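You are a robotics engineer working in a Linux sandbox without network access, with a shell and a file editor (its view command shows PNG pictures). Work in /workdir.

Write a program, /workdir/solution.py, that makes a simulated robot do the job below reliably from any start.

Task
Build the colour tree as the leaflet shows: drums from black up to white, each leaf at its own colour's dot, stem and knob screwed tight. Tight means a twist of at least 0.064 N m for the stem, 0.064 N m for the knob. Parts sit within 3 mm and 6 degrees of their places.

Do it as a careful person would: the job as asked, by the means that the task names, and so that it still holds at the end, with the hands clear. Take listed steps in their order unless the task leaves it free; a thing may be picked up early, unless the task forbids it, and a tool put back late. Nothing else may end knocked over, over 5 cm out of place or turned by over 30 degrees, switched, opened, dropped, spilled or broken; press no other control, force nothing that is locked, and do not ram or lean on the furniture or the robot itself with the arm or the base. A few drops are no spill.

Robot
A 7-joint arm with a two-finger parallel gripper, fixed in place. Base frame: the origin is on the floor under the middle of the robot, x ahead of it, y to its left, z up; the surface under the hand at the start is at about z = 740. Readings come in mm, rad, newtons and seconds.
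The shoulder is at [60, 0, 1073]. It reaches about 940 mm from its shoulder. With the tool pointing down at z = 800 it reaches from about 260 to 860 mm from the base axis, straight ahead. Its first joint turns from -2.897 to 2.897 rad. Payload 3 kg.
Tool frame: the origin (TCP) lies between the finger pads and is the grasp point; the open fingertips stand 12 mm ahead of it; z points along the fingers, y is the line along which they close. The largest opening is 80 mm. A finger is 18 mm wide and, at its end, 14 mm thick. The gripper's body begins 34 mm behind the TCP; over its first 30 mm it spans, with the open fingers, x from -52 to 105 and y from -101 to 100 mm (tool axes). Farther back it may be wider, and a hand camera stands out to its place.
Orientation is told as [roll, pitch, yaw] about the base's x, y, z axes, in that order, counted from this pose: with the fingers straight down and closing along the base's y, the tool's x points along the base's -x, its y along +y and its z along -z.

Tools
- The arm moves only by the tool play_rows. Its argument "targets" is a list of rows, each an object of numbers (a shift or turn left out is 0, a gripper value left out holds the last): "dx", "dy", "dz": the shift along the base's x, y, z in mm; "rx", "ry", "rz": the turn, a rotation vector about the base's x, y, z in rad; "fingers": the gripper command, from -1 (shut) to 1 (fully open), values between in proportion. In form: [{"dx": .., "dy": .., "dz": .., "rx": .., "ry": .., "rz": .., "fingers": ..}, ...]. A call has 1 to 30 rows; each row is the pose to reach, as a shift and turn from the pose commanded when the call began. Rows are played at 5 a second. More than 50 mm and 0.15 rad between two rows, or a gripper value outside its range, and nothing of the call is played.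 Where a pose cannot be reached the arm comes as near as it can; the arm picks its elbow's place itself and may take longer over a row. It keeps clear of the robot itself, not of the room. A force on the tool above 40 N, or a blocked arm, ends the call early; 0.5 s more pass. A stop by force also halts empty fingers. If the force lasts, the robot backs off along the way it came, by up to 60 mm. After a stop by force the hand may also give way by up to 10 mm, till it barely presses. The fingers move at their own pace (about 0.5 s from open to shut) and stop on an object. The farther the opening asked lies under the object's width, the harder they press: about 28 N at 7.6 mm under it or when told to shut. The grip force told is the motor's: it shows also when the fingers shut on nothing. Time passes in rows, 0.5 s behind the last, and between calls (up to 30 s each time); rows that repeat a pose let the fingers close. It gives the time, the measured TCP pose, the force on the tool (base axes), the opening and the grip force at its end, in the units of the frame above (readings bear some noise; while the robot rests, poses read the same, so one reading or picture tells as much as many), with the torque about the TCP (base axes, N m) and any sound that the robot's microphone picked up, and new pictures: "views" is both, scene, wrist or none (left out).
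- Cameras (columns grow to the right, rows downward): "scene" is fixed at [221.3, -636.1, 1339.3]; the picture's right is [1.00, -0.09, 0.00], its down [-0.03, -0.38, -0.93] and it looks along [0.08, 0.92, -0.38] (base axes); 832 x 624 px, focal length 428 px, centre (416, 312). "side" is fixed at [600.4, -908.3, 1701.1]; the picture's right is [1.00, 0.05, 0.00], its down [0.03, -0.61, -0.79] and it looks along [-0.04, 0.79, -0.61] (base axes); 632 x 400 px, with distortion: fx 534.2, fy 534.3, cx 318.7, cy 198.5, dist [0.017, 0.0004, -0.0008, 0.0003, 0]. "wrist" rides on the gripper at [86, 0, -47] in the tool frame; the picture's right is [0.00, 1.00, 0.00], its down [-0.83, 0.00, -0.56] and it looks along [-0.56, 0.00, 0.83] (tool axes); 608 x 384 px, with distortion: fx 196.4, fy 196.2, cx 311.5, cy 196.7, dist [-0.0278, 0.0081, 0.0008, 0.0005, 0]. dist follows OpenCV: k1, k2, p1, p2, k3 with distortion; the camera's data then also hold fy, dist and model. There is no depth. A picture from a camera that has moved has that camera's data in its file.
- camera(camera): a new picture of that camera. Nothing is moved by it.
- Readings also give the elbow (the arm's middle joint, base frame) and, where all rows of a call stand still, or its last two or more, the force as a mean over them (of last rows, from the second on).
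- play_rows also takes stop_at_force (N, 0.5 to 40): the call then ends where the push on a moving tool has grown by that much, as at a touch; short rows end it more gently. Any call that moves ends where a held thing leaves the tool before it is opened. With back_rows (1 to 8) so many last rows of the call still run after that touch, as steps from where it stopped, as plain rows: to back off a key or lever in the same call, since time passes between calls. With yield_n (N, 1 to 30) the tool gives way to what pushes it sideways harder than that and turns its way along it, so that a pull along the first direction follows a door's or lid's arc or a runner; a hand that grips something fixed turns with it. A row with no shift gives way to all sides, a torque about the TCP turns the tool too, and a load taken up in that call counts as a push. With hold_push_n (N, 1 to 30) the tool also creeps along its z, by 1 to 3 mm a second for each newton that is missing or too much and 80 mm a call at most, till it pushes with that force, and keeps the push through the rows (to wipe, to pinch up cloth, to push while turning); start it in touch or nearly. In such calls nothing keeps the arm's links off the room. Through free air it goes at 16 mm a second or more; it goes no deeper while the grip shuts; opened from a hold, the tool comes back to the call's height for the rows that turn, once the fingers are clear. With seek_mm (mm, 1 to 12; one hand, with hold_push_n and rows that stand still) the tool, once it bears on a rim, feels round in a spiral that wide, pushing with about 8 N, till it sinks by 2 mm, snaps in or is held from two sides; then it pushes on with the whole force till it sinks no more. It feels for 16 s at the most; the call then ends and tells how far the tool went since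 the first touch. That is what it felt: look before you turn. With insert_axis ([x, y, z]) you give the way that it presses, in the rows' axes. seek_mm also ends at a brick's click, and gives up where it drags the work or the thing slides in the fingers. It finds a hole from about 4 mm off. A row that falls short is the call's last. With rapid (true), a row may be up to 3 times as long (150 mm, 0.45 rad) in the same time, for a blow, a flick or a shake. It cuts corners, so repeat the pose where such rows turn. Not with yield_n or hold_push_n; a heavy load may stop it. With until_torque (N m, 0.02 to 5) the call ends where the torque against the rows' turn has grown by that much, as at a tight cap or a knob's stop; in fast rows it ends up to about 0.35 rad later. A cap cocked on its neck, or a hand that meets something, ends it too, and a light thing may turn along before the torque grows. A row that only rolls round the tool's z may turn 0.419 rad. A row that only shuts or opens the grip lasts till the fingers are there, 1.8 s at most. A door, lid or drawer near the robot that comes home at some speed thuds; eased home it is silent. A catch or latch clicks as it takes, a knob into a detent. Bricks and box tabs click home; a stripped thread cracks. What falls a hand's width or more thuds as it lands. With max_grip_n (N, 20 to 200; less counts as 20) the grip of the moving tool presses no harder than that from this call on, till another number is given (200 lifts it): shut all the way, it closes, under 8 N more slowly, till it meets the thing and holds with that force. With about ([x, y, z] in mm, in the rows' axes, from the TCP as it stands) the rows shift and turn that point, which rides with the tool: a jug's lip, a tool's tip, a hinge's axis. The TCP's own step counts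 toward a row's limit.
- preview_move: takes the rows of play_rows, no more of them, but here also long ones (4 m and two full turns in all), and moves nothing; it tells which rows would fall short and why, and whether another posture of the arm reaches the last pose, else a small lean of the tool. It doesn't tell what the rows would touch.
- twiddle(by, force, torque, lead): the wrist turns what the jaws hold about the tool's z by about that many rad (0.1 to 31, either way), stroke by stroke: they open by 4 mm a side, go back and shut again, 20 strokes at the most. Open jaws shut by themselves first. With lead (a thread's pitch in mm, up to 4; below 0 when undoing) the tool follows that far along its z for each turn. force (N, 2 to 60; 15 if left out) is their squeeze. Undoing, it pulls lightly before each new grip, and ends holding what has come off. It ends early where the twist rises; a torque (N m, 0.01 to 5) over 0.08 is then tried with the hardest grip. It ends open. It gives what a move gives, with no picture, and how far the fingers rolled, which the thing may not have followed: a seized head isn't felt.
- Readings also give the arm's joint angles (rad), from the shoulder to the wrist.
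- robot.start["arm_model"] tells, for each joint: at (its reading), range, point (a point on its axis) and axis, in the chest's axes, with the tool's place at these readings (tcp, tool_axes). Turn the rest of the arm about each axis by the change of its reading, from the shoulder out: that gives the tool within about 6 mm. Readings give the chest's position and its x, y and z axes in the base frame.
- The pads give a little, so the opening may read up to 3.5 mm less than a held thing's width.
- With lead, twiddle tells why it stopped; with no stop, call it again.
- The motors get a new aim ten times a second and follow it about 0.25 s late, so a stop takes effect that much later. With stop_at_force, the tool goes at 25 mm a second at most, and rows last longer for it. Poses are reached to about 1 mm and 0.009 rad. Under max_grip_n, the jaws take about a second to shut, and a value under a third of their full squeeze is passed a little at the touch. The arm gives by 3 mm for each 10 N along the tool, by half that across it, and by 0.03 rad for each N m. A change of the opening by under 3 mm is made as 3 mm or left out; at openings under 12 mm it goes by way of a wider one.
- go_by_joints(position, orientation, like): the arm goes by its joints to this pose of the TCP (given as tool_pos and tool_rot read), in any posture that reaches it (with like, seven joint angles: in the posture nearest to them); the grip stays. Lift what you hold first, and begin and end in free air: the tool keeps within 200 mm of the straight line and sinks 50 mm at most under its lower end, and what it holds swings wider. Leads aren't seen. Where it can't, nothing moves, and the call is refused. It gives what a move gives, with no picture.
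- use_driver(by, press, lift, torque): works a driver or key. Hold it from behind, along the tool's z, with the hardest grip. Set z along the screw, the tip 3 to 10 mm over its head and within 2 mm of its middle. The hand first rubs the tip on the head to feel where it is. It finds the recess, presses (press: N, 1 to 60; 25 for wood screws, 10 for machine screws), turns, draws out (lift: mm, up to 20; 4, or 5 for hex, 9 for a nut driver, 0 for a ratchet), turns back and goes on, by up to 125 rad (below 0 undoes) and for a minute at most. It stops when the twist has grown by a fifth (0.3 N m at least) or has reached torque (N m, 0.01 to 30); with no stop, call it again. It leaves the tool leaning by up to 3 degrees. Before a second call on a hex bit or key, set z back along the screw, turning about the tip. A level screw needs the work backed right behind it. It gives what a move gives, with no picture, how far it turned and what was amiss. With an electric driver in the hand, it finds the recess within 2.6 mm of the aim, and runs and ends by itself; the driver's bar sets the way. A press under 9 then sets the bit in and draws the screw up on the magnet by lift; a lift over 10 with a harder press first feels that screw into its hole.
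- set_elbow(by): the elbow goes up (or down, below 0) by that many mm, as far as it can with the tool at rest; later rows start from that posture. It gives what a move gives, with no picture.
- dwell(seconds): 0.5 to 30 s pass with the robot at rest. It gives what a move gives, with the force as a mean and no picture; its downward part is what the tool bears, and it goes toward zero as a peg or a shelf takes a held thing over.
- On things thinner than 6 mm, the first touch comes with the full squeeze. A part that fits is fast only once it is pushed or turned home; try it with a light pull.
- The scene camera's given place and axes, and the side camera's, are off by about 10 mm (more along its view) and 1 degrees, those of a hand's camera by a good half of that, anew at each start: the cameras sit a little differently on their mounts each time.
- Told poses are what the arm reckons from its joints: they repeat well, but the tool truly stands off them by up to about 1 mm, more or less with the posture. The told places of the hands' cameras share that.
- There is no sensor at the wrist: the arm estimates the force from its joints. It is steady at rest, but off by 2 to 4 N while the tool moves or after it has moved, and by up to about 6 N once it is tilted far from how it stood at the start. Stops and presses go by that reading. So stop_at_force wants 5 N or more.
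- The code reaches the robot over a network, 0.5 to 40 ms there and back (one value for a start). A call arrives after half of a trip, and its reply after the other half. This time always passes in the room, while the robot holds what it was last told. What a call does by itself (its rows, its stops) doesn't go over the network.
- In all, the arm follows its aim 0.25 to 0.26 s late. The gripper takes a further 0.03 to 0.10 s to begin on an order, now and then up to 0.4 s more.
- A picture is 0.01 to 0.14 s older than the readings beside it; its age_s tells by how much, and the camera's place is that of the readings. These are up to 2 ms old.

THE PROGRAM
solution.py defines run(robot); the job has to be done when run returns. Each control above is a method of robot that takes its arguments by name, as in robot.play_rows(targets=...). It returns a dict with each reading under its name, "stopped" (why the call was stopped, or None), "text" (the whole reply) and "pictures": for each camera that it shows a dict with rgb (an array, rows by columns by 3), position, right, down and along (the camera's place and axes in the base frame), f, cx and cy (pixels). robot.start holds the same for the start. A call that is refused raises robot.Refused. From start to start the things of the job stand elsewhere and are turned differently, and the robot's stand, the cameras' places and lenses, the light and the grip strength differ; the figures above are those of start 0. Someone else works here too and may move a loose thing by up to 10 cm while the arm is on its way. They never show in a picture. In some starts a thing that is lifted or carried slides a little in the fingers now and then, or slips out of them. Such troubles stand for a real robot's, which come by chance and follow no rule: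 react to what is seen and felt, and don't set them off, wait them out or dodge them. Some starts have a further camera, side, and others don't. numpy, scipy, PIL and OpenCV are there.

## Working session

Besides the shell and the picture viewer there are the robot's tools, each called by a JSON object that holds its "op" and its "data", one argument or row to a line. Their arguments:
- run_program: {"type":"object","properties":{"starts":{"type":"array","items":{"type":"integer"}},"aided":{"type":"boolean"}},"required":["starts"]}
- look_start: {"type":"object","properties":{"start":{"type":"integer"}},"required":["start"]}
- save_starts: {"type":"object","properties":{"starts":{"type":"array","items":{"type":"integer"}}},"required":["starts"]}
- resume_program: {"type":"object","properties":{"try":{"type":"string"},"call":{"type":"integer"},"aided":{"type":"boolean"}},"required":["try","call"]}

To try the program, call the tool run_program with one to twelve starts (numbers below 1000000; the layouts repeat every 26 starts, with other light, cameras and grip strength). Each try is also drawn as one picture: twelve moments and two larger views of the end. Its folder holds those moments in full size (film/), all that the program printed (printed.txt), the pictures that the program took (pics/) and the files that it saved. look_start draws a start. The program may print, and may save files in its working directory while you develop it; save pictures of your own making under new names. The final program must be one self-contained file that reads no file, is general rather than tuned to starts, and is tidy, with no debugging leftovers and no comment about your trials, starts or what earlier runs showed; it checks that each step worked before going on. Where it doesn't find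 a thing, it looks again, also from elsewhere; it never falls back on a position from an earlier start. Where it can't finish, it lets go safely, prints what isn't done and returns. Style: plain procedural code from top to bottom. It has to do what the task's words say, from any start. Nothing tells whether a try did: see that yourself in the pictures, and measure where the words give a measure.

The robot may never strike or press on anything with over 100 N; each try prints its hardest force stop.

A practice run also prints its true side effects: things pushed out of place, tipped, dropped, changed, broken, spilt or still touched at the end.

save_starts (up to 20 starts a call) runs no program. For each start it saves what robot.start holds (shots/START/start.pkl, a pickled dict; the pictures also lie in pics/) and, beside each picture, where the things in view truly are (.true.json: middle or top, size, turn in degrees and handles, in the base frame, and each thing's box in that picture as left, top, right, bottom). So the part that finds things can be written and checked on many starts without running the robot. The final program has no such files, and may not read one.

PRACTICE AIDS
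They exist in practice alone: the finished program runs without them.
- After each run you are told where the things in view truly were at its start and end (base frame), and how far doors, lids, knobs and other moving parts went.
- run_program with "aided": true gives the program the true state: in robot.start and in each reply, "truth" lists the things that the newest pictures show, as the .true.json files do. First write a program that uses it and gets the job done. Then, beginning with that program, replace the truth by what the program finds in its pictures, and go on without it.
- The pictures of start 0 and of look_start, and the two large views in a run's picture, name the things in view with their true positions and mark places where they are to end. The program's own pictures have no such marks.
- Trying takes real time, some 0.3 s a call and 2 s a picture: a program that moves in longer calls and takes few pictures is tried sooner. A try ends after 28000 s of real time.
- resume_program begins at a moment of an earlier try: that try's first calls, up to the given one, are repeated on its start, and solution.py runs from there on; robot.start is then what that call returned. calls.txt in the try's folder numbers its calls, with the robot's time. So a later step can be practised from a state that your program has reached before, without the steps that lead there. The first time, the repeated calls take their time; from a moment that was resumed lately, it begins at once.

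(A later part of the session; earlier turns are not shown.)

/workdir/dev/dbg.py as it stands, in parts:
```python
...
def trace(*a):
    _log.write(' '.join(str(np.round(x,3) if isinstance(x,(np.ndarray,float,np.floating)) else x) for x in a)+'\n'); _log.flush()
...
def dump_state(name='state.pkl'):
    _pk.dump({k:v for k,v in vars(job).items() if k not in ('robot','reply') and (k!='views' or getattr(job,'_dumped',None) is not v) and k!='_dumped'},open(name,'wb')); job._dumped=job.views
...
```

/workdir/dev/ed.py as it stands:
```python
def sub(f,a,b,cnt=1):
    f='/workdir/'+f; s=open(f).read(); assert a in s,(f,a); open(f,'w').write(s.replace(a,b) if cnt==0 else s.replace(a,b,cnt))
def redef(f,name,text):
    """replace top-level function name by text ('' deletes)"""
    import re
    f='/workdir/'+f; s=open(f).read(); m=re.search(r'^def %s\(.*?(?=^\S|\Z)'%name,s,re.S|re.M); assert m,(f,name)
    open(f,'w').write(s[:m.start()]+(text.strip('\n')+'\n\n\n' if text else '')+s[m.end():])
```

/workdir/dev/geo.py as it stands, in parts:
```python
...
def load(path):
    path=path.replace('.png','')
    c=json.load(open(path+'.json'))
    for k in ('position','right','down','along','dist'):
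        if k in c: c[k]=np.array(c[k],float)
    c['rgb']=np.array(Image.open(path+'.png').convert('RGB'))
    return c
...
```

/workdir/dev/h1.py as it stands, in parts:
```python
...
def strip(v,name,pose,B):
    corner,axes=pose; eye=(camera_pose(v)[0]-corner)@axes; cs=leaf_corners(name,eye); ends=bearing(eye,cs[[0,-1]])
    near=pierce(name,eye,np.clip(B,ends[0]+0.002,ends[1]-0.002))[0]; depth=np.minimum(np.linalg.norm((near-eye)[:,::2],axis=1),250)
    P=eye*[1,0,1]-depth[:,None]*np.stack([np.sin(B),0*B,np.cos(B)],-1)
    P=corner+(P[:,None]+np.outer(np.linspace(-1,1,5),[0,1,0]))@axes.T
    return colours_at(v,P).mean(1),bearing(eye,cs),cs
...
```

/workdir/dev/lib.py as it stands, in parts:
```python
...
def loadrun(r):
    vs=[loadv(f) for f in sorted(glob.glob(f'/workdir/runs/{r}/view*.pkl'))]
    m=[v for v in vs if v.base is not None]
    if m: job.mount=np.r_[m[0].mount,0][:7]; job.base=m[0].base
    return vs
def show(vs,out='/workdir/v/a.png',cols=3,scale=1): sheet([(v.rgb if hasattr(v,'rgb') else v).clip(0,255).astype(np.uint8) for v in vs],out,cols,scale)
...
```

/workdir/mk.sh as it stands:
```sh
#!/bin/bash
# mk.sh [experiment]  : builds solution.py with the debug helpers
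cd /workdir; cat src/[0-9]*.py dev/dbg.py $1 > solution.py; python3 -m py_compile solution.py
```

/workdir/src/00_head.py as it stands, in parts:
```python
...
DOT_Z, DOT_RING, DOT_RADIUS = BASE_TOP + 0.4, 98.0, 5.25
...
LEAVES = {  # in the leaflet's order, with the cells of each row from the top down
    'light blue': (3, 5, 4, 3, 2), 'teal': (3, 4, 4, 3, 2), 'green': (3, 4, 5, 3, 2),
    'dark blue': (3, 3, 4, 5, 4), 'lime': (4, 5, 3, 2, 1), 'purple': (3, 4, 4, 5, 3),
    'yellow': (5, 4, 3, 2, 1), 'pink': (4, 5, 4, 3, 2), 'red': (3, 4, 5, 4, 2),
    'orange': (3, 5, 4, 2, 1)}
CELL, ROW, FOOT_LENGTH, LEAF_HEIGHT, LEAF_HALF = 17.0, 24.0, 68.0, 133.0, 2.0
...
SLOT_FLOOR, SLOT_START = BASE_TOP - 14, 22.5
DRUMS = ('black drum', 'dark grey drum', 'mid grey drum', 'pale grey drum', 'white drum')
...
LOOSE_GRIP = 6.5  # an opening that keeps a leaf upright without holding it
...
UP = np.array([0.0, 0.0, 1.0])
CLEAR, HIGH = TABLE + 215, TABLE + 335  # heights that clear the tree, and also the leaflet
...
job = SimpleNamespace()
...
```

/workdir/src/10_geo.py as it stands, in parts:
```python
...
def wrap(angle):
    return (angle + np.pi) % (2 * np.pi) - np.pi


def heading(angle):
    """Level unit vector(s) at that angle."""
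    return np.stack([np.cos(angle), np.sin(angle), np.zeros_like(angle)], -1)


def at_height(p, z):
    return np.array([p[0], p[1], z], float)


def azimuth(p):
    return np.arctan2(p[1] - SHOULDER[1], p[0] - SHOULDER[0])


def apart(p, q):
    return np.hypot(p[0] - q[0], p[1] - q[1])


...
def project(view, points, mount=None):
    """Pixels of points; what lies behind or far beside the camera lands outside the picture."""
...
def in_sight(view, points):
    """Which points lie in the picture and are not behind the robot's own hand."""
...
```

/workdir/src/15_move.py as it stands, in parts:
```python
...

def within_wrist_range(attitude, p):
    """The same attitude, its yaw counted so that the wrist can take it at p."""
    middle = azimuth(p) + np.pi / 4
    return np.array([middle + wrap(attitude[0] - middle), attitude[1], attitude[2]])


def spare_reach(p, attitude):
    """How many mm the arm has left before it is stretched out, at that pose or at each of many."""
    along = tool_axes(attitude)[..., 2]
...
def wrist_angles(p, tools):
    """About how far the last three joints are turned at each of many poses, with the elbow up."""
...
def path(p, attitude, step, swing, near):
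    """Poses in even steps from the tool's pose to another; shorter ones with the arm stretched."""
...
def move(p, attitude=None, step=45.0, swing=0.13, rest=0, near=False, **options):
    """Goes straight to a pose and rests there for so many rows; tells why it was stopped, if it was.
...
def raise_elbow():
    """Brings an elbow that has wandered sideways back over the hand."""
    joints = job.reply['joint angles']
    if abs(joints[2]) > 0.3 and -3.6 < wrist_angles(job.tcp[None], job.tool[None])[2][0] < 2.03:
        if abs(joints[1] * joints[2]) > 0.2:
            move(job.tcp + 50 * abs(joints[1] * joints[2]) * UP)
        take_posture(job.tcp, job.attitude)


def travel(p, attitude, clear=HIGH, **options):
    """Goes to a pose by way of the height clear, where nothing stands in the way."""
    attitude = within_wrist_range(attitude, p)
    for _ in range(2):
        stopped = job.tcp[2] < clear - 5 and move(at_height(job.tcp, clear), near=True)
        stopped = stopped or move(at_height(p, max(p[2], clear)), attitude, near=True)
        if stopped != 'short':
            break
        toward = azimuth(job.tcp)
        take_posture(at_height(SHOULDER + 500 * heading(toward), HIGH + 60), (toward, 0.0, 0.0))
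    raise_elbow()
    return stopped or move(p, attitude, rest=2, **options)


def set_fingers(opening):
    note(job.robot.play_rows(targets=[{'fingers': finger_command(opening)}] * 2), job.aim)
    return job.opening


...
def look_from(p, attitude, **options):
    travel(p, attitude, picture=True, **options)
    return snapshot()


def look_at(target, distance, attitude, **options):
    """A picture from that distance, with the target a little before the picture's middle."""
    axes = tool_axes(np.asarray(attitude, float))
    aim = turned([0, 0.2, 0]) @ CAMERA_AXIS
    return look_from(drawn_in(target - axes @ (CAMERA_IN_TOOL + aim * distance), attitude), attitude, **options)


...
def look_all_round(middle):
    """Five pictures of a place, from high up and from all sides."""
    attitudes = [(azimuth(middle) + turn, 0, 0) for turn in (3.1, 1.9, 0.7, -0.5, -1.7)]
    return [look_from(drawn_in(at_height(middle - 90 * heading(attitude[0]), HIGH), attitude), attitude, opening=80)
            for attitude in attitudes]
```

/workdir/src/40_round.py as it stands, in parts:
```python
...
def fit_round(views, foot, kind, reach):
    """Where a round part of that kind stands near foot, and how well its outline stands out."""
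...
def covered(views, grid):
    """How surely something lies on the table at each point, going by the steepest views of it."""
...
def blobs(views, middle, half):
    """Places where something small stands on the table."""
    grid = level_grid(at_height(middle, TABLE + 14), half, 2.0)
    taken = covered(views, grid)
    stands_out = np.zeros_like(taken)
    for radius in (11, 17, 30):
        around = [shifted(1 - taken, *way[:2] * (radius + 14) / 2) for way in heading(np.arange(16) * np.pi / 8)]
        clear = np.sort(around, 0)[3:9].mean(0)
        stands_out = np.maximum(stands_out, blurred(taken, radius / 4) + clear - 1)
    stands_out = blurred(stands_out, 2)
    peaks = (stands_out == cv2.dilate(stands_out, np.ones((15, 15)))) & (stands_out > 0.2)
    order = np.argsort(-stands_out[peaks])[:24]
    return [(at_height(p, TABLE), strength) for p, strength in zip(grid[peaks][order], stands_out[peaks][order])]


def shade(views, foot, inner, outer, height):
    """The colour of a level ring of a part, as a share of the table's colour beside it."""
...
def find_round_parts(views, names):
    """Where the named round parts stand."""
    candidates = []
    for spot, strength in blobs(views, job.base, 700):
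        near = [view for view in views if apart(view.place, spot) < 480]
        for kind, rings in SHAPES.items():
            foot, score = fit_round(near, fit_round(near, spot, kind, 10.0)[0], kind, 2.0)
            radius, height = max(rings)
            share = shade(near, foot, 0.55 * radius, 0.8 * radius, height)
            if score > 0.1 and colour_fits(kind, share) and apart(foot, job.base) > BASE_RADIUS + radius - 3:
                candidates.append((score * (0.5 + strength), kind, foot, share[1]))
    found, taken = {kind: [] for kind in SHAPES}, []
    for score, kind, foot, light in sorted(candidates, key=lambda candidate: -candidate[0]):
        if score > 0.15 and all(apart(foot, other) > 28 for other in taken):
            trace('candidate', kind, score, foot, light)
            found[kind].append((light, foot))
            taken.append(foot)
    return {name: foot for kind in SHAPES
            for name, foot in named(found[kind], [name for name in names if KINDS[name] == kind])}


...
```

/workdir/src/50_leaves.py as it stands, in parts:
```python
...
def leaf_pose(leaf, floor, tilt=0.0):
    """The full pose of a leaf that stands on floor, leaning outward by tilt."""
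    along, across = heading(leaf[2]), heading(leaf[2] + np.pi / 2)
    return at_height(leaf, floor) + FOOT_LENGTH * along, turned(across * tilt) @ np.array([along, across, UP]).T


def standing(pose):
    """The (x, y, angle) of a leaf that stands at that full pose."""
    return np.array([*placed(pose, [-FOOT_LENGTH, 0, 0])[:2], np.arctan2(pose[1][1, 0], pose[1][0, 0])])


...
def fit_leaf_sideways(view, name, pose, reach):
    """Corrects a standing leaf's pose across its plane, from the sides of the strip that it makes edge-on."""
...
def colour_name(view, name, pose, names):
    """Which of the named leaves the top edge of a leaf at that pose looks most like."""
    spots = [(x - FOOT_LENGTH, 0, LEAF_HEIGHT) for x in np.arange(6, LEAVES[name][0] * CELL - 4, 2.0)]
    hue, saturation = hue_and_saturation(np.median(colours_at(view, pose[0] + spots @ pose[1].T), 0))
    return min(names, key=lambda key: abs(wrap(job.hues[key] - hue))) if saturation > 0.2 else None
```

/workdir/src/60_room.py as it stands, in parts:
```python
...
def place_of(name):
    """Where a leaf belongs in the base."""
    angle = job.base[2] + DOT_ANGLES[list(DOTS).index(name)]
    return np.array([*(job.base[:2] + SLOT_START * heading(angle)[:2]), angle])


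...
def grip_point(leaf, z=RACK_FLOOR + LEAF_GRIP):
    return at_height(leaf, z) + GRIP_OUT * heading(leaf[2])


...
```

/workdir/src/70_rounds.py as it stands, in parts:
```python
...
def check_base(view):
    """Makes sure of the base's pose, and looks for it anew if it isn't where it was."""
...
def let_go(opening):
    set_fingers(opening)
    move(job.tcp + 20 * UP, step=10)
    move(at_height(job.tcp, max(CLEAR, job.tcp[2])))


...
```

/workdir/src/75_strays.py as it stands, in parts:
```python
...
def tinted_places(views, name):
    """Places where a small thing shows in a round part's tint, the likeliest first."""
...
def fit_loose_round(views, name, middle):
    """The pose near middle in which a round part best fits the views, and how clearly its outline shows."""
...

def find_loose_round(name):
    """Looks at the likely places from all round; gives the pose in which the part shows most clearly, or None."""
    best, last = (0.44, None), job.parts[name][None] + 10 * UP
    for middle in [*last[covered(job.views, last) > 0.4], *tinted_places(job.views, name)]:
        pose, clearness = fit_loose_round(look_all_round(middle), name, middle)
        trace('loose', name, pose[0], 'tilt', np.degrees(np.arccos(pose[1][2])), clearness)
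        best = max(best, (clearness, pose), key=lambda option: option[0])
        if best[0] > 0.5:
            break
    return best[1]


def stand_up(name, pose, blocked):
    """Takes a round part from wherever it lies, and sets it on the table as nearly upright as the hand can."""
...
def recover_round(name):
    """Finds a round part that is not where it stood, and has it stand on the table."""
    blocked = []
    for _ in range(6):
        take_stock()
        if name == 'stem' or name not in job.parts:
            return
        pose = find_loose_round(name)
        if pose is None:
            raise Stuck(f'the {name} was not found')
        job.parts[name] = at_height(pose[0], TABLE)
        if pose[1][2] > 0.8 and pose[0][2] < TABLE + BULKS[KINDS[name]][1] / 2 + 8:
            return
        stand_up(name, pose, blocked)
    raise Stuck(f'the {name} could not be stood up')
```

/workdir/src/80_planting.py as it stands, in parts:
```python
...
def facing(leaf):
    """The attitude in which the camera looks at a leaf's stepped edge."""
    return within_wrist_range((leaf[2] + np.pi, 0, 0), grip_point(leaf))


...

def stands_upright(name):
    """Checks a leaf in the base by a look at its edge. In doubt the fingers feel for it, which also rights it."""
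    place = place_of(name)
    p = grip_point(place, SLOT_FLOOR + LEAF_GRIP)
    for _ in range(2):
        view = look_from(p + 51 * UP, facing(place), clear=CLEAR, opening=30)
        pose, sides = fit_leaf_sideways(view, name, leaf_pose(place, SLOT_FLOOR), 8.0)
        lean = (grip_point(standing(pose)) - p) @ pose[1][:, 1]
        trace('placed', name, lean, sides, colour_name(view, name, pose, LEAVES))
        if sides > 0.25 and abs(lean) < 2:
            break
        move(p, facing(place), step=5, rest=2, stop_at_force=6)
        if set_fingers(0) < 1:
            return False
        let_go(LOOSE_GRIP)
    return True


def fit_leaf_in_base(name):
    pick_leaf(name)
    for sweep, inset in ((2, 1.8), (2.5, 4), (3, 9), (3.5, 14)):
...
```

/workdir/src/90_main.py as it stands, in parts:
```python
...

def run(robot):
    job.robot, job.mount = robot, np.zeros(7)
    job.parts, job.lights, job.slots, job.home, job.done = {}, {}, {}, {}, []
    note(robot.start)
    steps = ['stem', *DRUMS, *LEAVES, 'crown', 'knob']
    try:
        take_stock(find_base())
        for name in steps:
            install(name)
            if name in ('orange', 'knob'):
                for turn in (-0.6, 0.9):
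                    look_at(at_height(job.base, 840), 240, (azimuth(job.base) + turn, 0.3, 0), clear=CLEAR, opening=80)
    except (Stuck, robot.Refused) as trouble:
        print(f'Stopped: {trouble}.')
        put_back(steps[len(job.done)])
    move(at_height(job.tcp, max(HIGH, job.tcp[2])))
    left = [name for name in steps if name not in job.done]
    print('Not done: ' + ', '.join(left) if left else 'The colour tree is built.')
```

```bash
cd /workdir && python3 - <<'P'
import glob,numpy as np
S={}
for f in sorted(glob.glob('runs/02[3-5]*/log.txt')+glob.glob('runs/03*/log.txt')+glob.glob('runs/04*/log.txt')):
    c={}
    for l in open(f):
        if l.startswith('stock'): break
        if l.startswith('candidate'): c.setdefault(l.split()[1],[]).append(float(l.split()[2]))
    if not c: continue
    for k,n in (('crown',1),('knob',1),('holder',1),('drum',5)):
        v=c.get(k,[])+[0]*7
        S.setdefault(k,[]).append((v[n-1],v[n]))
for k,v in S.items():
    v=np.array(v); print(k,len(v),'least',np.sort(v[:,0])[:14],'false',np.sort(v[:,1])[::-1][:6], 'margin',np.sort(v[:,0]-v[:,1])[:5])
P
cd dev; cat > /tmp/t.py <<'P'
exec(open('/workdir/dev/lib.py').read())
import pickle
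vs=loadrun('041_start93')
st=pickle.load(open('/workdir/runs/041_start93/state_stem.pkl','rb')); vars(job).update(st)
p=np.array([716,-168,742.])
ims=[]
for v in job.views:
    if in_sight(v,p) and apart(v.place,p)<480:
        u=project(v,p).astype(int); im=np.pad(v.rgb,((60,60),(60,60),(0,0)))[u[1]:u[1]+120,u[0]:u[0]+120]
        ims.append(cv2.resize(im,None,fx=3,fy=3,interpolation=cv2.INTER_CUBIC))
show(ims,cols=len(ims))
for spot,strength in blobs(job.views,job.base,700):
    near=[view for view in job.views if apart(view.place,spot)<480]
    foot,score=fit_round(near,fit_round(near,spot,'crown',10.0)[0],'crown',2.0)
    print(spot,round(strength,2),round(score,3),shade(near,foot,20,28,3.5))
P
python3 /tmp/t.py
```

```text
crown 90 least [0.    0.153 0.153 0.156 0.157 0.172 0.181 0.188 0.195 0.195 0.196 0.201
 0.208 0.208] false [0. 0. 0. 0. 0. 0.] margin [0.    0.153 0.153 0.156 0.157]
knob 90 least [0.227 0.233 0.257 0.259 0.261 0.262 0.272 0.291 0.3   0.31  0.311 0.312
 0.313 0.314] false [0. 0. 0. 0. 0. 0.] margin [0.227 0.233 0.257 0.259 0.261]
holder 90 least [0.174 0.179 0.18  0.196 0.197 0.204 0.205 0.207 0.208 0.213 0.214 0.214
 0.214 0.214] false [0. 0. 0. 0. 0. 0.] margin [0.174 0.179 0.18  0.196 0.197]
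drum 90 least [0.    0.    0.    0.291 0.294 0.297 0.298 0.299 0.319 0.357 0.366 0.373
 0.375 0.38 ] false [0. 0. 0. 0. 0. 0.] margin [0.    0.    0.    0.291 0.294]
[424.469 151.304 740.   ] 0.85 0.017 [0.851 0.873 0.877]
[290.469 323.304 740.   ] 0.8 0.076 [0.784 0.813 0.87 ]
[630.469 -24.696 740.   ] 0.8 0.032 [0.652 0.672 0.715]
[758.469 -58.696 740.   ] 0.79 0.035 [0.786 0.789 0.83 ]
[382.469 317.304 740.   ] 0.79 0.065 [0.547 0.577 0.758]
[316.469 445.304 740.   ] 0.77 0.052 [0.722 0.768 0.871]
[212.469 389.304 740.   ] 0.74 0.048 [0.761 0.867 0.938]
[640.469 547.304 740.   ] 0.5 0.023 [0.803 0.808 0.911]
[910.469 113.304 740.   ] 0.5 0.016 [0.731 0.774 0.638]
[414.469 563.304 740.   ] 0.34 0.063 [0.62  0.652 0.592]
[448.469 525.304 740.   ] 0.33 0.012 [0.635 0.644 0.631]
[882.469 155.304 740.   ] 0.32 0.016 [0.557 0.794 0.653]
[ 714.469 -162.696  740.   ] 0.3 0.171 [0.503 0.437 0.361]
[470.469 483.304 740.   ] 0.29 0.039 [0.842 0.802 0.733]
[514.469 365.304 740.   ] 0.29 0.02 [0.799 0.776 0.838]
[854.469 139.304 740.   ] 0.29 0.007 [0.59  0.708 0.688]
[370.469 537.304 740.   ] 0.28 0.057 [0.611 0.562 0.546]
[870.469  85.304 740.   ] 0.28 0.023 [0.72  0.772 0.571]
[850.469 187.304 740.   ] 0.28 0.017 [0.698 0.633 1.09 ]
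[574.469 371.304 740.   ] 0.27 0.013 [0.588 0.547 0.673]
[462.469 259.304 740.   ] 0.26 0.03 [0.562 0.495 0.615]
[492.469 207.304 740.   ] 0.25 0.052 [0.584 0.509 0.613]
[622.469 863.304 740.   ] 0.25 0.066 [0.796 0.795 0.824]
[990.469 913.304 740.   ] 0.24 0.0 [0. 0. 0.]
```

View /workdir/v/a.png

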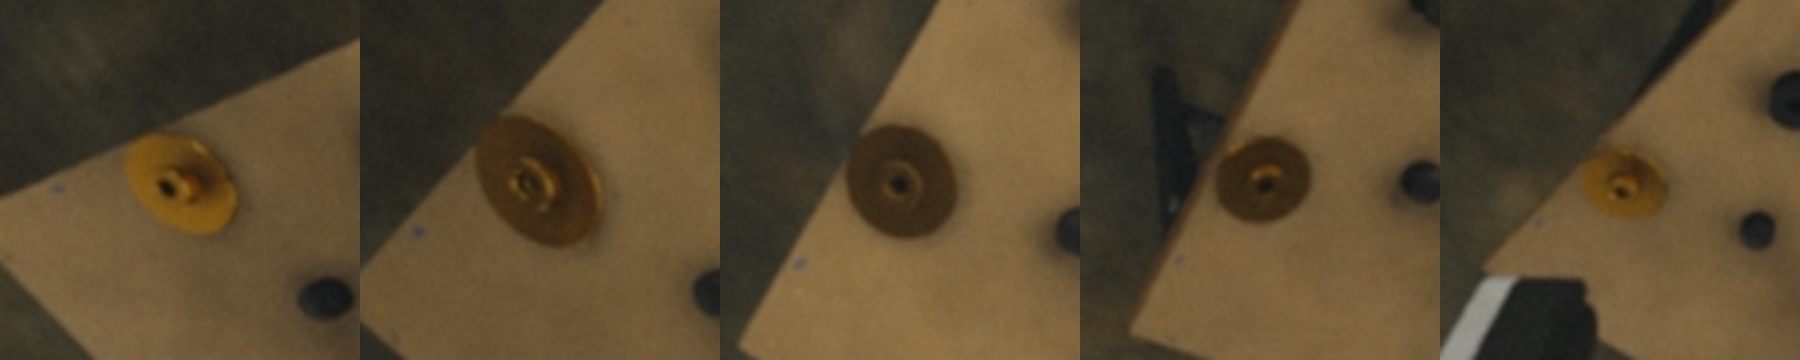

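```bash
cd /workdir && python3 - <<'P'
import glob,numpy as np
for f in sorted(glob.glob('runs/02[3-5]*/log.txt')+glob.glob('runs/03*/log.txt')+glob.glob('runs/04*/log.txt')):
    c=[]
    for l in open(f):
        if l.startswith('stock'): break
        if l.startswith('candidate drum'): c.append(l.strip())
    if 0<len(c)<5: print(f,c)
P
```

```text
(no output)
```

```bash
cd /workdir && python3 - <<'P'
import glob,numpy as np
for f in sorted(glob.glob('runs/02[3-5]*/log.txt')+glob.glob('runs/03*/log.txt')+glob.glob('runs/04*/log.txt')):
    c=[];o=0
    for l in open(f):
        if l.startswith('stock'): break
        if l.startswith('candidate drum'): c.append(l.strip())
        o+=l.startswith('candidate')
    if o and len(c)<5: print(f,c)
P
python3 - <<'P'
import sys; sys.path.insert(0,'/workdir/dev')
from ed import *
sub('src/40_round.py',"if score > 0.15 and all(","if score > 0.085 and all(")
sub('src/40_round.py',"(stands_out > 0.2)","(stands_out > 0.15)")
sub('src/40_round.py',"[:24]\n    return [(at_height","[:30]\n    return [(at_height")
sub('src/75_strays.py',"""    best, last = (0.44, None), job.parts[name][None] + 10 * UP
""","""    best, last = (0.44, None), np.array([foot + 10 * UP for key, foot in job.parts.items() if key == name]).reshape(-1, 3)
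""") if 0 else None
redef('src/75_strays.py','find_loose_round','''def find_loose_round(name):
    """Looks at the likely places from all round; gives the pose in which the part shows most clearly, or None."""
    best, places = (0.44, None), list(tinted_places(job.views, name))
    if name in job.parts and covered(job.views, job.parts[name][None] + 10 * UP)[0] > 0.4:
        places.insert(0, job.parts[name] + 10 * UP)
    for middle in places:
        pose, clearness = fit_loose_round(look_all_round(middle), name, middle)
        trace('loose', name, pose[0], 'tilt', np.degrees(np.arccos(pose[1][2])), clearness)
        best = max(best, (clearness, pose), key=lambda option: option[0])
        if best[0] > 0.5:
            break
    return best[1]
''')
sub('src/75_strays.py',"if name == 'stem' or name not in job.parts:","if name == 'stem' or name in DRUMS and name not in job.parts:")
redef('src/15_move.py','within_wrist_range','''def within_wrist_range(attitude, p):
    """The same attitude, its yaw counted so that the wrist can take it at p. At its limit, the wrist stays at that end."""
    middle, turn = azimuth(p) + np.pi / 4, wrap(attitude[0] - job.attitude[0])
    yaw = job.attitude[0] + turn
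    if abs(turn) > 0.3 or abs(yaw - middle) > np.pi + 0.1:
        yaw = middle + wrap(yaw - middle)
    return np.array([yaw, attitude[1], attitude[2]])
''')
sub('src/15_move.py',"""    if abs(joints[2]) > 0.3 and -3.6 < wrist_angles(job.tcp[None], job.tool[None])[2][0] < 2.03:
""","""    needless = -3.6 < wrist_angles(job.tcp[None], job.tool[None])[2][0] < 2.03
    if abs(joints[2]) > (0.3 if needless else 2.5):
""")
sub('src/15_move.py',"return stopped or move(p, attitude, rest=2, **options)","return stopped or move(p, within_wrist_range(attitude, p), rest=2, **options)")
redef('src/80_planting.py','stands_upright','''def stands_upright(name):
    """Checks a leaf in the base by a look at its edge. In doubt the fingers feel for it, which also rights it."""
    place = place_of(name)
    p, across = grip_point(place, SLOT_FLOOR + LEAF_HEIGHT + 3), heading(place[2] + np.pi / 2)
    for _ in range(3):
        view = look_from(p + 33 * UP, facing(place), clear=CLEAR, opening=30)
        pose, sides = fit_leaf_sideways(view, name, leaf_pose(place, SLOT_FLOOR), 8.0)
        lean = (grip_point(standing(pose)) - p) @ across
        trace('placed', name, lean, sides, colour_name(view, name, pose, LEAVES))
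        if sides > 0.25 and abs(lean) < 2:
            break
        p_near = p + 4 * heading(place[2])
        move(p_near + 0.5 * lean * across + 16 * UP, facing(place), opening=17)
        move(p_near + 0.5 * lean * across, facing(place), step=5, stop_at_force=6)
        move(p_near, facing(place), rest=2)
        if set_fingers(0) < 1:
            return False
        let_go(LOOSE_GRIP)
    return True
''')
sub('src/90_main.py',"""            if name in ('orange', 'knob'):
                for turn in (-0.6, 0.9):
                    look_at(at_height(job.base, 840), 240, (azimuth(job.base) + turn, 0.3, 0), clear=CLEAR, opening=80)
""","""        check_tree()
""")
sub('src/90_main.py',"def run(robot):",'''def check_tree():
    """Goes round the finished tree; a leaf that is missing from it no longer counts as done."""
    trace('=====', 'check', job.reply['time_s']); job.now = 'check'; dump_state('state_check.pkl')
    check_base(look_at(at_height(job.base, DOT_Z), 330, (azimuth(job.base), 0.3, 0), clear=CLEAR, opening=80))
    for name in sorted(LEAVES, key=lambda name: facing(place_of(name))[0]):
        if not stands_upright(name):
            job.done.remove(name)


def run(robot):''')
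P
grep -n "within_wrist_range" src/*.py
```

```text
runs/030_start57/log.txt []
runs/032_start57/log.txt []
runs/033_start57/log.txt []
src/15_move.py:15:def within_wrist_range(attitude, p):
src/15_move.py:120:    return move(pose[0], within_wrist_range(attitude_of(pose[1]), pose[0]), **options)
src/15_move.py:146:    attitude = within_wrist_range(attitude, p)
src/15_move.py:155:    return stopped or move(p, within_wrist_range(attitude, p), rest=2, **options)
src/60_room.py:86:    return within_wrist_range(options[best], p), min(gaps[best], spare[best] + SPARE)
src/80_planting.py:5:    return within_wrist_range((leaf[2] + np.pi, 0, 0), grip_point(leaf))
src/85_fallen.py:156:    attitude = within_wrist_range(attitude_of(tool), p)
```

```bash
cd /workdir && ./mk.sh "" && wc -l src/*.py && python3 -c "import ast;ast.parse(open('solution.py').read())" && ls runs | tail -20
```

```text
    70 src/00_head.py
   137 src/10_geo.py
   196 src/15_move.py
   106 src/20_base.py
    39 src/30_survey.py
   175 src/40_round.py
   226 src/50_leaves.py
   103 src/60_room.py
   208 src/70_rounds.py
   124 src/75_strays.py
   240 src/80_planting.py
   358 src/85_fallen.py
    55 src/90_main.py
  2037 total
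039_start79
039_start80
039_start81
039_start82
039_start83
039_start84
039_start85
039_start86
039_start87
039_start88
039_start89
040_start85
041_start84
041_start85
041_start90
041_start91
041_start92
041_start93
041_start94
041_start95
```

```bash
cd /workdir && cat src/00_head.py src/10_geo.py src/15_move.py
```

```text
"""Builds the colour tree: stem, five drums, ten leaves, crown disc and knob.

Everything is found with the wrist camera, which is first calibrated on the dots of the base.
Lengths are in mm and angles in rad. A hand attitude is (yaw, pitch, roll): at zero pitch and
roll the fingers point down, and the camera looks from behind them along the yaw.
"""
from itertools import product
from types import SimpleNamespace

import cv2
import numpy as np
from scipy.ndimage import distance_transform_edt, gaussian_filter1d, map_coordinates
from scipy.optimize import least_squares, linear_sum_assignment
from scipy.spatial import cKDTree
from scipy.spatial.transform import Rotation

TABLE = 740.0
BASE_TOP, BASE_RADIUS = TABLE + 24, 104.0
DOT_Z, DOT_RING, DOT_RADIUS = BASE_TOP + 0.4, 98.0, 5.25
DOTS = {  # counter-clockwise round the base, with their usual look
    'green': (25, 81, 37), 'teal': (21, 100, 101), 'light blue': (32, 113, 165),
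    'dark blue': (30, 48, 107), 'purple': (85, 48, 109), 'pink': (175, 56, 100),
    'red': (144, 18, 6), 'orange': (162, 67, 6), 'yellow': (154, 123, 11), 'lime': (91, 111, 16)}
DOT_ANGLES = np.arange(10) * np.pi / 5
LEAVES = {  # in the leaflet's order, with the cells of each row from the top down
    'light blue': (3, 5, 4, 3, 2), 'teal': (3, 4, 4, 3, 2), 'green': (3, 4, 5, 3, 2),
    'dark blue': (3, 3, 4, 5, 4), 'lime': (4, 5, 3, 2, 1), 'purple': (3, 4, 4, 5, 3),
    'yellow': (5, 4, 3, 2, 1), 'pink': (4, 5, 4, 3, 2), 'red': (3, 4, 5, 4, 2),
    'orange': (3, 5, 4, 2, 1)}

CELL, ROW, FOOT_LENGTH, LEAF_HEIGHT, LEAF_HALF = 17.0, 24.0, 68.0, 133.0, 2.0
RACK_FLOOR, RACK_TOP, RACK_PITCH = TABLE + 6, TABLE + 26, 38.0
SLOT_FLOOR, SLOT_START = BASE_TOP - 14, 22.5
DRUMS = ('black drum', 'dark grey drum', 'mid grey drum', 'pale grey drum', 'white drum')
DRUM_HEIGHT = 24.0
STACK_TOP, STEM_SHOULDER, STEM_TIP = BASE_TOP + 120, BASE_TOP + 134, BASE_TOP + 145.8
KINDS = {'stem': 'holder', **dict.fromkeys(DRUMS, 'drum'), 'crown': 'crown', 'knob': 'knob'}
SHAPES = {  # outlines of the round parts as (radius, height); the stem stands in a holder
    'drum': ((19.8, 0), (19.8, 24)), 'knob': ((13.9, 0), (15.1, 13.5), (13.4, 19), (7, 23)),
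    'holder': ((25.5, 0), (25.5, 20)), 'crown': ((35.8, 0), (35.8, 3.5))}
CIRCLES = {'drum': ((19.8, 24), (6.2, 24)), 'crown': ((14, 14), (6.3, 14)), 'knob': (), 'holder': ()}  # edges on top
BULKS = {'drum': (19.8, 24), 'crown': (35.8, 3.5), 'knob': (14.5, 21)}  # radius, length
TINTS = {'drum': (0.25, 0.63), 'crown': (-0.1, -0.4), 'knob': (0.25, 0.63)}  # log green and blue to red, against the table
GRIPS = {'holder': (137, 11), 'drum': (15, 38), 'crown': (17, 27), 'knob': (16, 28)}  # height, width
LEAF_GRIP, GRIP_OUT = 118.0, 37.0  # from a leaf's foot, and from its straight edge
FACE_GRIP = np.diag([1.0, -1.0, -1.0])  # the tool's axes in a leaf's frame
LOOSE_GRIP = 6.5  # an opening that keeps a leaf upright without holding it
OVERHANG, SIDE_LIFT = 38.0, 170.0
TWIST, THREAD_TURNS = 0.1, {'stem': 4, 'knob': 6}  # N m; turns from the first thread to tight
SWEEP = ((0, 3, 0), (-1.5, 3, 0.05), (-3, 3, 0.1), (-3, 2, 0.15), (-3, 0.5, 0.15), (-3, -0.5, 0.15),
         (-2, -1, 0.15), (-1, -1.2, 0.15), (0, -1.2, 0.15), (1, -1.5, 0.15), (2, -1.7, 0.15), (2, -1.7, 0.15),
         (1, -2, 0.12), (1, -2, 0.09), (1, -2, 0.06), (1, -2, 0.03), (1, -2, 0), (0, -2.5, 0), (0, -2.5, 0))

SHOULDER = np.array([60.0, 0.0, 1073.0])
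CAMERA_IN_TOOL = np.array([85.8, 0.0, -46.8])
CAMERA_AXIS = np.array([-0.562, 0.0, 0.827])
FINGER = [(x, out, z, 5) for x in (-4, 4) for out in (5, 9) for z in (7, 0)] + [(0, 10, -10, 10), (0, 13, -22, 13)]
HAND = [(0, y, z, 28) for y in range(-76, 77, 19) for z in (-59, -90)] + [  # balls (x, y, z, radius)
    (88, 0, -52, 22), (55, 0, -72, 14), (-34, 0, -56, 18), (0, 0, -135, 52), (0, 0, -200, 70)]
UP = np.array([0.0, 0.0, 1.0])
CLEAR, HIGH = TABLE + 215, TABLE + 335  # heights that clear the tree, and also the leaflet
SPARE = 20.0

job = SimpleNamespace()


class Stuck(Exception):
    """A step can't be finished."""


# ---------------------------------------------------------------- geometry and pictures

def wrap(angle):
    return (angle + np.pi) % (2 * np.pi) - np.pi


def heading(angle):
    """Level unit vector(s) at that angle."""
    return np.stack([np.cos(angle), np.sin(angle), np.zeros_like(angle)], -1)


def at_height(p, z):
    return np.array([p[0], p[1], z], float)


def azimuth(p):
    return np.arctan2(p[1] - SHOULDER[1], p[0] - SHOULDER[0])


def apart(p, q):
    return np.hypot(p[0] - q[0], p[1] - q[1])


def dot(a, b):
    return np.sum(a * b, -1)


def turned(rotvec):
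    return Rotation.from_rotvec(rotvec).as_matrix()


def turn_between(axes, other):
    return Rotation.from_matrix(other @ axes.T).as_rotvec()


def tool_axes(attitude):
    return Rotation.from_euler('xyz', np.asarray(attitude, float)[..., ::-1]).as_matrix() @ np.diag([-1.0, 1.0, -1.0])


def attitude_of(axes):
    return Rotation.from_matrix(axes @ np.diag([-1.0, 1.0, -1.0])).as_euler('xyz')[..., ::-1]


def placed(pose, points):
    """Points given in the frame of a pose (origin, axes), as they lie in the room."""
    return pose[0] + np.asarray(points, float) @ pose[1].T


def view_of(reply):
    """The wrist picture of a reply, with the camera's data and the tool's pose."""
    c = reply['pictures']['wrist']
    tcp, tool = np.array(reply['tool_pos'], float), tool_axes(np.array(reply['tool_rot'])[::-1])
    return SimpleNamespace(
        rgb=np.asarray(c['rgb'], np.float32), place=tcp + tool @ CAMERA_IN_TOOL,
        axes=np.array([c['right'], c['down'], c['along']], float),
        focal=np.array([c['f'], c.get('fy', c['f'])]), centre=np.array([c['cx'], c['cy']]),
        dist=np.array(c.get('dist', np.zeros(5)), float), tcp=tcp, tool=tool, opening=reply['opening'])


def camera_pose(view, mount=None):
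    """The camera's place and axes, corrected for how it truly sits on its mount."""
    mount = job.mount if mount is None else mount
    return view.place + mount[:3] @ view.axes + mount[6] * UP, turned(mount[3:6]).T @ view.axes


def project(view, points, mount=None):
    """Pixels of points; what lies behind or far beside the camera lands outside the picture."""
    place, axes = camera_pose(view, mount)
    q = (np.asarray(points, float) - place) @ axes.T
    depth = np.maximum(q[..., 2], 1e-3)
    x, y = np.clip(q[..., 0] / depth, -3, 3), np.clip(q[..., 1] / depth, -3, 3)
    k1, k2, p1, p2, k3 = view.dist
    r = x * x + y * y
    g = 1 + r * (k1 + r * (k2 + r * k3))
    return view.centre + view.focal * np.stack([x * g + 2 * p1 * x * y + p2 * (r + 2 * x * x),
                                                y * g + p1 * (r + 2 * y * y) + 2 * p2 * x * y], -1)


def in_sight(view, points):
    """Which points lie in the picture and are not behind the robot's own hand."""
    uv = project(view, points)
    rows, columns = view.rgb.shape[:2]
    framed = (uv[..., 0] > 2) & (uv[..., 0] < columns - 3) & (uv[..., 1] > 2) & (uv[..., 1] < rows - 45)
    eye = (camera_pose(view)[0] - view.tcp) @ view.tool
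    ray = (np.asarray(points, float) - view.tcp) @ view.tool - eye
    for x in (-12.0, 0.0, 12.0):
        t = (x - eye[0]) / np.minimum(ray[..., 0], -1e-6)
        side = np.abs(eye[1] + t * ray[..., 1]) - view.opening / 2
        z = eye[2] + t * ray[..., 2]
        framed &= ~((t < 1) & (z < 15) & (side > -3) & (side < 19 + np.clip(8 - z, 0, 40)))
    return framed


def sample(image, uv):
    """Picture values at an array of pixels."""
    flat = np.asarray(uv, np.float32).reshape(-1, 2)
    padded = np.concatenate([flat, np.zeros((-len(flat) % 512, 2), np.float32)]).reshape(-1, 512, 2)
    values = cv2.remap(image, padded[..., 0], padded[..., 1], cv2.INTER_LINEAR, borderMode=cv2.BORDER_REPLICATE)
    return values.reshape(-1, *image.shape[2:])[:len(flat)].reshape(np.shape(uv)[:-1] + image.shape[2:])


def colours_at(view, points):
    return sample(view.rgb, project(view, points))


def level_grid(middle, half, step):
    """A square of points on the level plane through middle; columns run along x, rows along y."""
    ticks = np.arange(-half, half + step / 2, step)
    x, y = np.meshgrid(ticks, ticks)
    return np.asarray(middle, float) + np.stack([x, y, np.zeros_like(x)], -1)


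def blurred(image, sigma):
    return cv2.GaussianBlur(np.asarray(image, np.float32), (0, 0), sigma)


def shifted(image, dx, dy):
    """The image as read dx columns and dy rows further on."""
    return cv2.warpAffine(image, np.array([[1.0, 0, -dx], [0, 1.0, -dy]]), image.shape[1::-1])


def evolve(cost, trials, spread, generations):
    """The row of least cost, bred from the best of the trials by ever smaller chance steps."""
    chance = np.random.default_rng(0)
    for generation in range(generations):
        best = trials[np.argsort(cost(trials))[:30]]
        steps = chance.normal(size=(300, len(spread))) * spread * 0.86 ** generation
        trials = np.concatenate([best, np.repeat(best, 10, 0) + steps])
    return best[0]


def tint(rgb):
    """Colour without its brightness."""
    rgb = np.asarray(rgb, np.float32) + 6
    return rgb / np.linalg.norm(rgb, axis=-1, keepdims=True)


# ---------------------------------------------------------------- moving

def note(reply, aim=None):
    """Keeps the newest readings, and the pose last commanded: aim, or else the one read."""
    job.reply, job.opening = reply, reply['opening']
    job.tcp = np.array(reply['tool_pos'], float)
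    job.tool = tool_axes(np.array(reply['tool_rot'])[::-1])
    job.attitude = attitude_of(job.tool)
    around = azimuth(job.tcp) - reply['joint angles'][6]
    job.attitude[0] = around + wrap(job.attitude[0] - around)
    job.aim = aim or (job.tcp, job.tool)
    return reply['stopped']


def within_wrist_range(attitude, p):
    """The same attitude, its yaw counted so that the wrist can take it at p. At its limit, the wrist stays at that end."""
    middle, turn = azimuth(p) + np.pi / 4, wrap(attitude[0] - job.attitude[0])
    yaw = job.attitude[0] + turn
    if abs(turn) > 0.3 or abs(yaw - middle) > np.pi + 0.1:
        yaw = middle + wrap(yaw - middle)
    return np.array([yaw, attitude[1], attitude[2]])


def spare_reach(p, attitude):
    """How many mm the arm has left before it is stretched out, at that pose or at each of many."""
    along = tool_axes(attitude)[..., 2]
    to_wrist = np.asarray(p) - 207 * along - SHOULDER
    lengthwise = np.sum(to_wrist * along, -1)
    crosswise = np.linalg.norm(to_wrist - lengthwise[..., None] * along, axis=-1)
    return 717 - np.hypot(lengthwise, crosswise - 88)


def wrist_angles(p, tools):
    """About how far the last three joints are turned at each of many poses, with the elbow up."""
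    along = tools[:, :, 2]
    wrist = flange = p - 207 * along - SHOULDER
    for _ in range(3):
        outward, length = heading(np.arctan2(wrist[:, 1], wrist[:, 0])), np.linalg.norm(wrist, axis=1)
        at_wrist = np.arccos(np.clip((length ** 2 + 47620) / (786 * length), -1, 1))
        slope = (np.arccos(-wrist[:, 2] / length) - at_wrist - 0.21)[:, None]
        forearm, level = np.sin(slope) * outward - np.cos(slope) * UP, np.cross(UP, outward)
        inward, aside = dot(np.cross(forearm, along), level), dot(along, level)
        way = np.where((inward < 0) & (np.abs(aside) < 0.3), -1, 1)
        hinge = way[:, None] * np.cross(forearm, along) + 0.05 * level
        wrist = flange + 88 * np.cross(hinge, along) / np.linalg.norm(hinge, axis=1, keepdims=True)
    roll = np.arctan2(dot(hinge, tools[:, :, 0]), dot(hinge, tools[:, :, 1]))
    return (np.arctan2(way * aside, way * inward + 0.05), way * np.arccos(dot(forearm, along)),
            wrap(roll + np.pi / 4) - np.pi / 4)


def spare_room(p, tools):
    """How far the arm is from its limits at each of many poses; 1 rad of the wrist counts as 100 mm."""
    _, bend, roll = wrist_angles(p, tools)
    return np.min([spare_reach(p, attitude_of(tools)) - SPARE, 100 * (bend + 0.55),
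                   100 * (2.8 - np.abs(roll + np.pi / 4))], 0)


def drawn_in(p, attitude):
    """The place p, drawn toward the robot as far as the arm's reach asks."""
    while spare_reach(p, attitude) < 12 and apart(p, SHOULDER) > 300:
        p = p - 2 * heading(azimuth(p))
    return p


def finger_command(opening):
    return float(np.clip(opening / 40 - 1, -1, 1))


def play(poses, opening=None, picture=False, **options):
    """Plays a list of (position, tool axes); tells why it was stopped, if it was."""
    for first in range(0, len(poses), 30):
        part, rows = poses[first:first + 30], []
        for p, axes in part:
            values = np.r_[p - job.aim[0], turn_between(job.aim[1], axes)]
            rows.append(dict(zip(('dx', 'dy', 'dz', 'rx', 'ry', 'rz'), map(float, values))))
            if opening is not None:
                rows[-1]['fingers'] = finger_command(opening)
        if picture and first + 30 >= len(poses):
            options['views'] = 'wrist'
        stopped = note(job.robot.play_rows(targets=rows, **options))
        trace('play', job.tcp, job.attitude, 'err', job.tcp - p, 'F', job.reply['ft_force'], job.opening, (stopped or '')[:60], 't', job.reply['time_s'], 'q3', job.reply['joint angles'][2])
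        error, twist = job.tcp - p, turn_between(axes, job.tool)
        if stopped or np.linalg.norm(error) > 5 or np.linalg.norm(twist) > 0.04:
            return stopped or 'short'
        trust = 0.0 if 'stop_at_force' in options else 0.4
        job.aim = (p + trust * error, turned(trust * twist) @ axes)
    return None


def path(p, attitude, step, swing, near):
    """Poses in even steps from the tool's pose to another; shorter ones with the arm stretched."""
    shift, turn = np.asarray(p, float) - job.tcp, np.asarray(attitude, float) - job.attitude
    count = max(1, np.ceil(np.linalg.norm(shift) / step), np.ceil(np.linalg.norm(turn) / swing))
    poses, t = [], 0.0
    while t < 1 - 1e-6:
        spare = spare_reach(job.tcp + shift * t, job.attitude + turn * t)
        t = min(1.0, t + np.clip(spare / 60, min(1.0, 8 / step), 1) / count)
        place, way = job.tcp + shift * t, job.attitude + turn * t
        poses.append((drawn_in(place, way) if near else place, tool_axes(way)))
    return poses


def move(p, attitude=None, step=45.0, swing=0.13, rest=0, near=False, **options):
    """Goes straight to a pose and rests there for so many rows; tells why it was stopped, if it was.

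    With near, the way bends toward the robot where it would be out of reach.
    """
    attitude = job.attitude if attitude is None else np.asarray(attitude, float)
    for _ in range(4):
        poses = path(p, attitude, step, swing, near)
        stopped = play(poses + poses[-1:] * rest, **options)
        if stopped != 'short':
            break
        trace('short', [l for l in job.reply['text'].split('\n') if 'reach' in l or 'joint a' in l])
        step, swing = step / 2, swing / 2
    return stopped


def go(pose, **options):
    return move(pose[0], within_wrist_range(attitude_of(pose[1]), pose[0]), **options)


def take_posture(p, attitude):
    """Goes by the joints to a pose, in the posture that has the elbow over the hand."""
    joints, tool = job.reply['joint angles'], tool_axes(attitude)
    like = [azimuth(p - 207 * tool[:, 2]), joints[1], 0.0, joints[3], *np.ravel(wrist_angles(p[None], tool[None]))]
    try:
        note(job.robot.go_by_joints(position=p.tolist(), orientation=list(wrap(np.array(attitude[::-1]))), like=like))
    except job.robot.Refused:
        note(job.robot.set_elbow(by=100))
    trace('elbow', np.array(job.reply['joint angles']), job.tcp, job.attitude, job.reply['time_s'])


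def raise_elbow():
    """Brings an elbow that has wandered sideways back over the hand."""
    joints = job.reply['joint angles']
    needless = -3.6 < wrist_angles(job.tcp[None], job.tool[None])[2][0] < 2.03
    if abs(joints[2]) > (0.3 if needless else 2.5):
        if abs(joints[1] * joints[2]) > 0.2:
            move(job.tcp + 50 * abs(joints[1] * joints[2]) * UP)
        take_posture(job.tcp, job.attitude)


def travel(p, attitude, clear=HIGH, **options):
    """Goes to a pose by way of the height clear, where nothing stands in the way."""
    attitude = within_wrist_range(attitude, p)
    for _ in range(2):
        stopped = job.tcp[2] < clear - 5 and move(at_height(job.tcp, clear), near=True)
        stopped = stopped or move(at_height(p, max(p[2], clear)), attitude, near=True)
        if stopped != 'short':
            break
        toward = azimuth(job.tcp)
        take_posture(at_height(SHOULDER + 500 * heading(toward), HIGH + 60), (toward, 0.0, 0.0))
    raise_elbow()
    return stopped or move(p, within_wrist_range(attitude, p), rest=2, **options)


def set_fingers(opening):
    note(job.robot.play_rows(targets=[{'fingers': finger_command(opening)}] * 2), job.aim)
    return job.opening


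def snapshot():
    """A picture from where the hand is now."""
    if 'wrist' not in (job.reply.get('pictures') or {}):
        note(job.robot.play_rows(targets=[{}], views='wrist'), job.aim)
    view = view_of(job.reply)
    keep(view)
    return view


def look_from(p, attitude, **options):
    travel(p, attitude, picture=True, **options)
    return snapshot()


def look_at(target, distance, attitude, **options):
    """A picture from that distance, with the target a little before the picture's middle."""
    axes = tool_axes(np.asarray(attitude, float))
    aim = turned([0, 0.2, 0]) @ CAMERA_AXIS
    return look_from(drawn_in(target - axes @ (CAMERA_IN_TOOL + aim * distance), attitude), attitude, **options)


def look_round(angle, radius, pitch=0.2):
    """A picture from high up, looking outward from the robot at that azimuth."""
    p = at_height(SHOULDER + radius * heading(angle), HIGH)
    return look_from(p, (angle, pitch, 0), opening=80)


def look_all_round(middle):
    """Five pictures of a place, from high up and from all sides."""
    attitudes = [(azimuth(middle) + turn, 0, 0) for turn in (3.1, 1.9, 0.7, -0.5, -1.7)]
    return [look_from(drawn_in(at_height(middle - 90 * heading(attitude[0]), HIGH), attitude), attitude, opening=80)
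            for attitude in attitudes]
```

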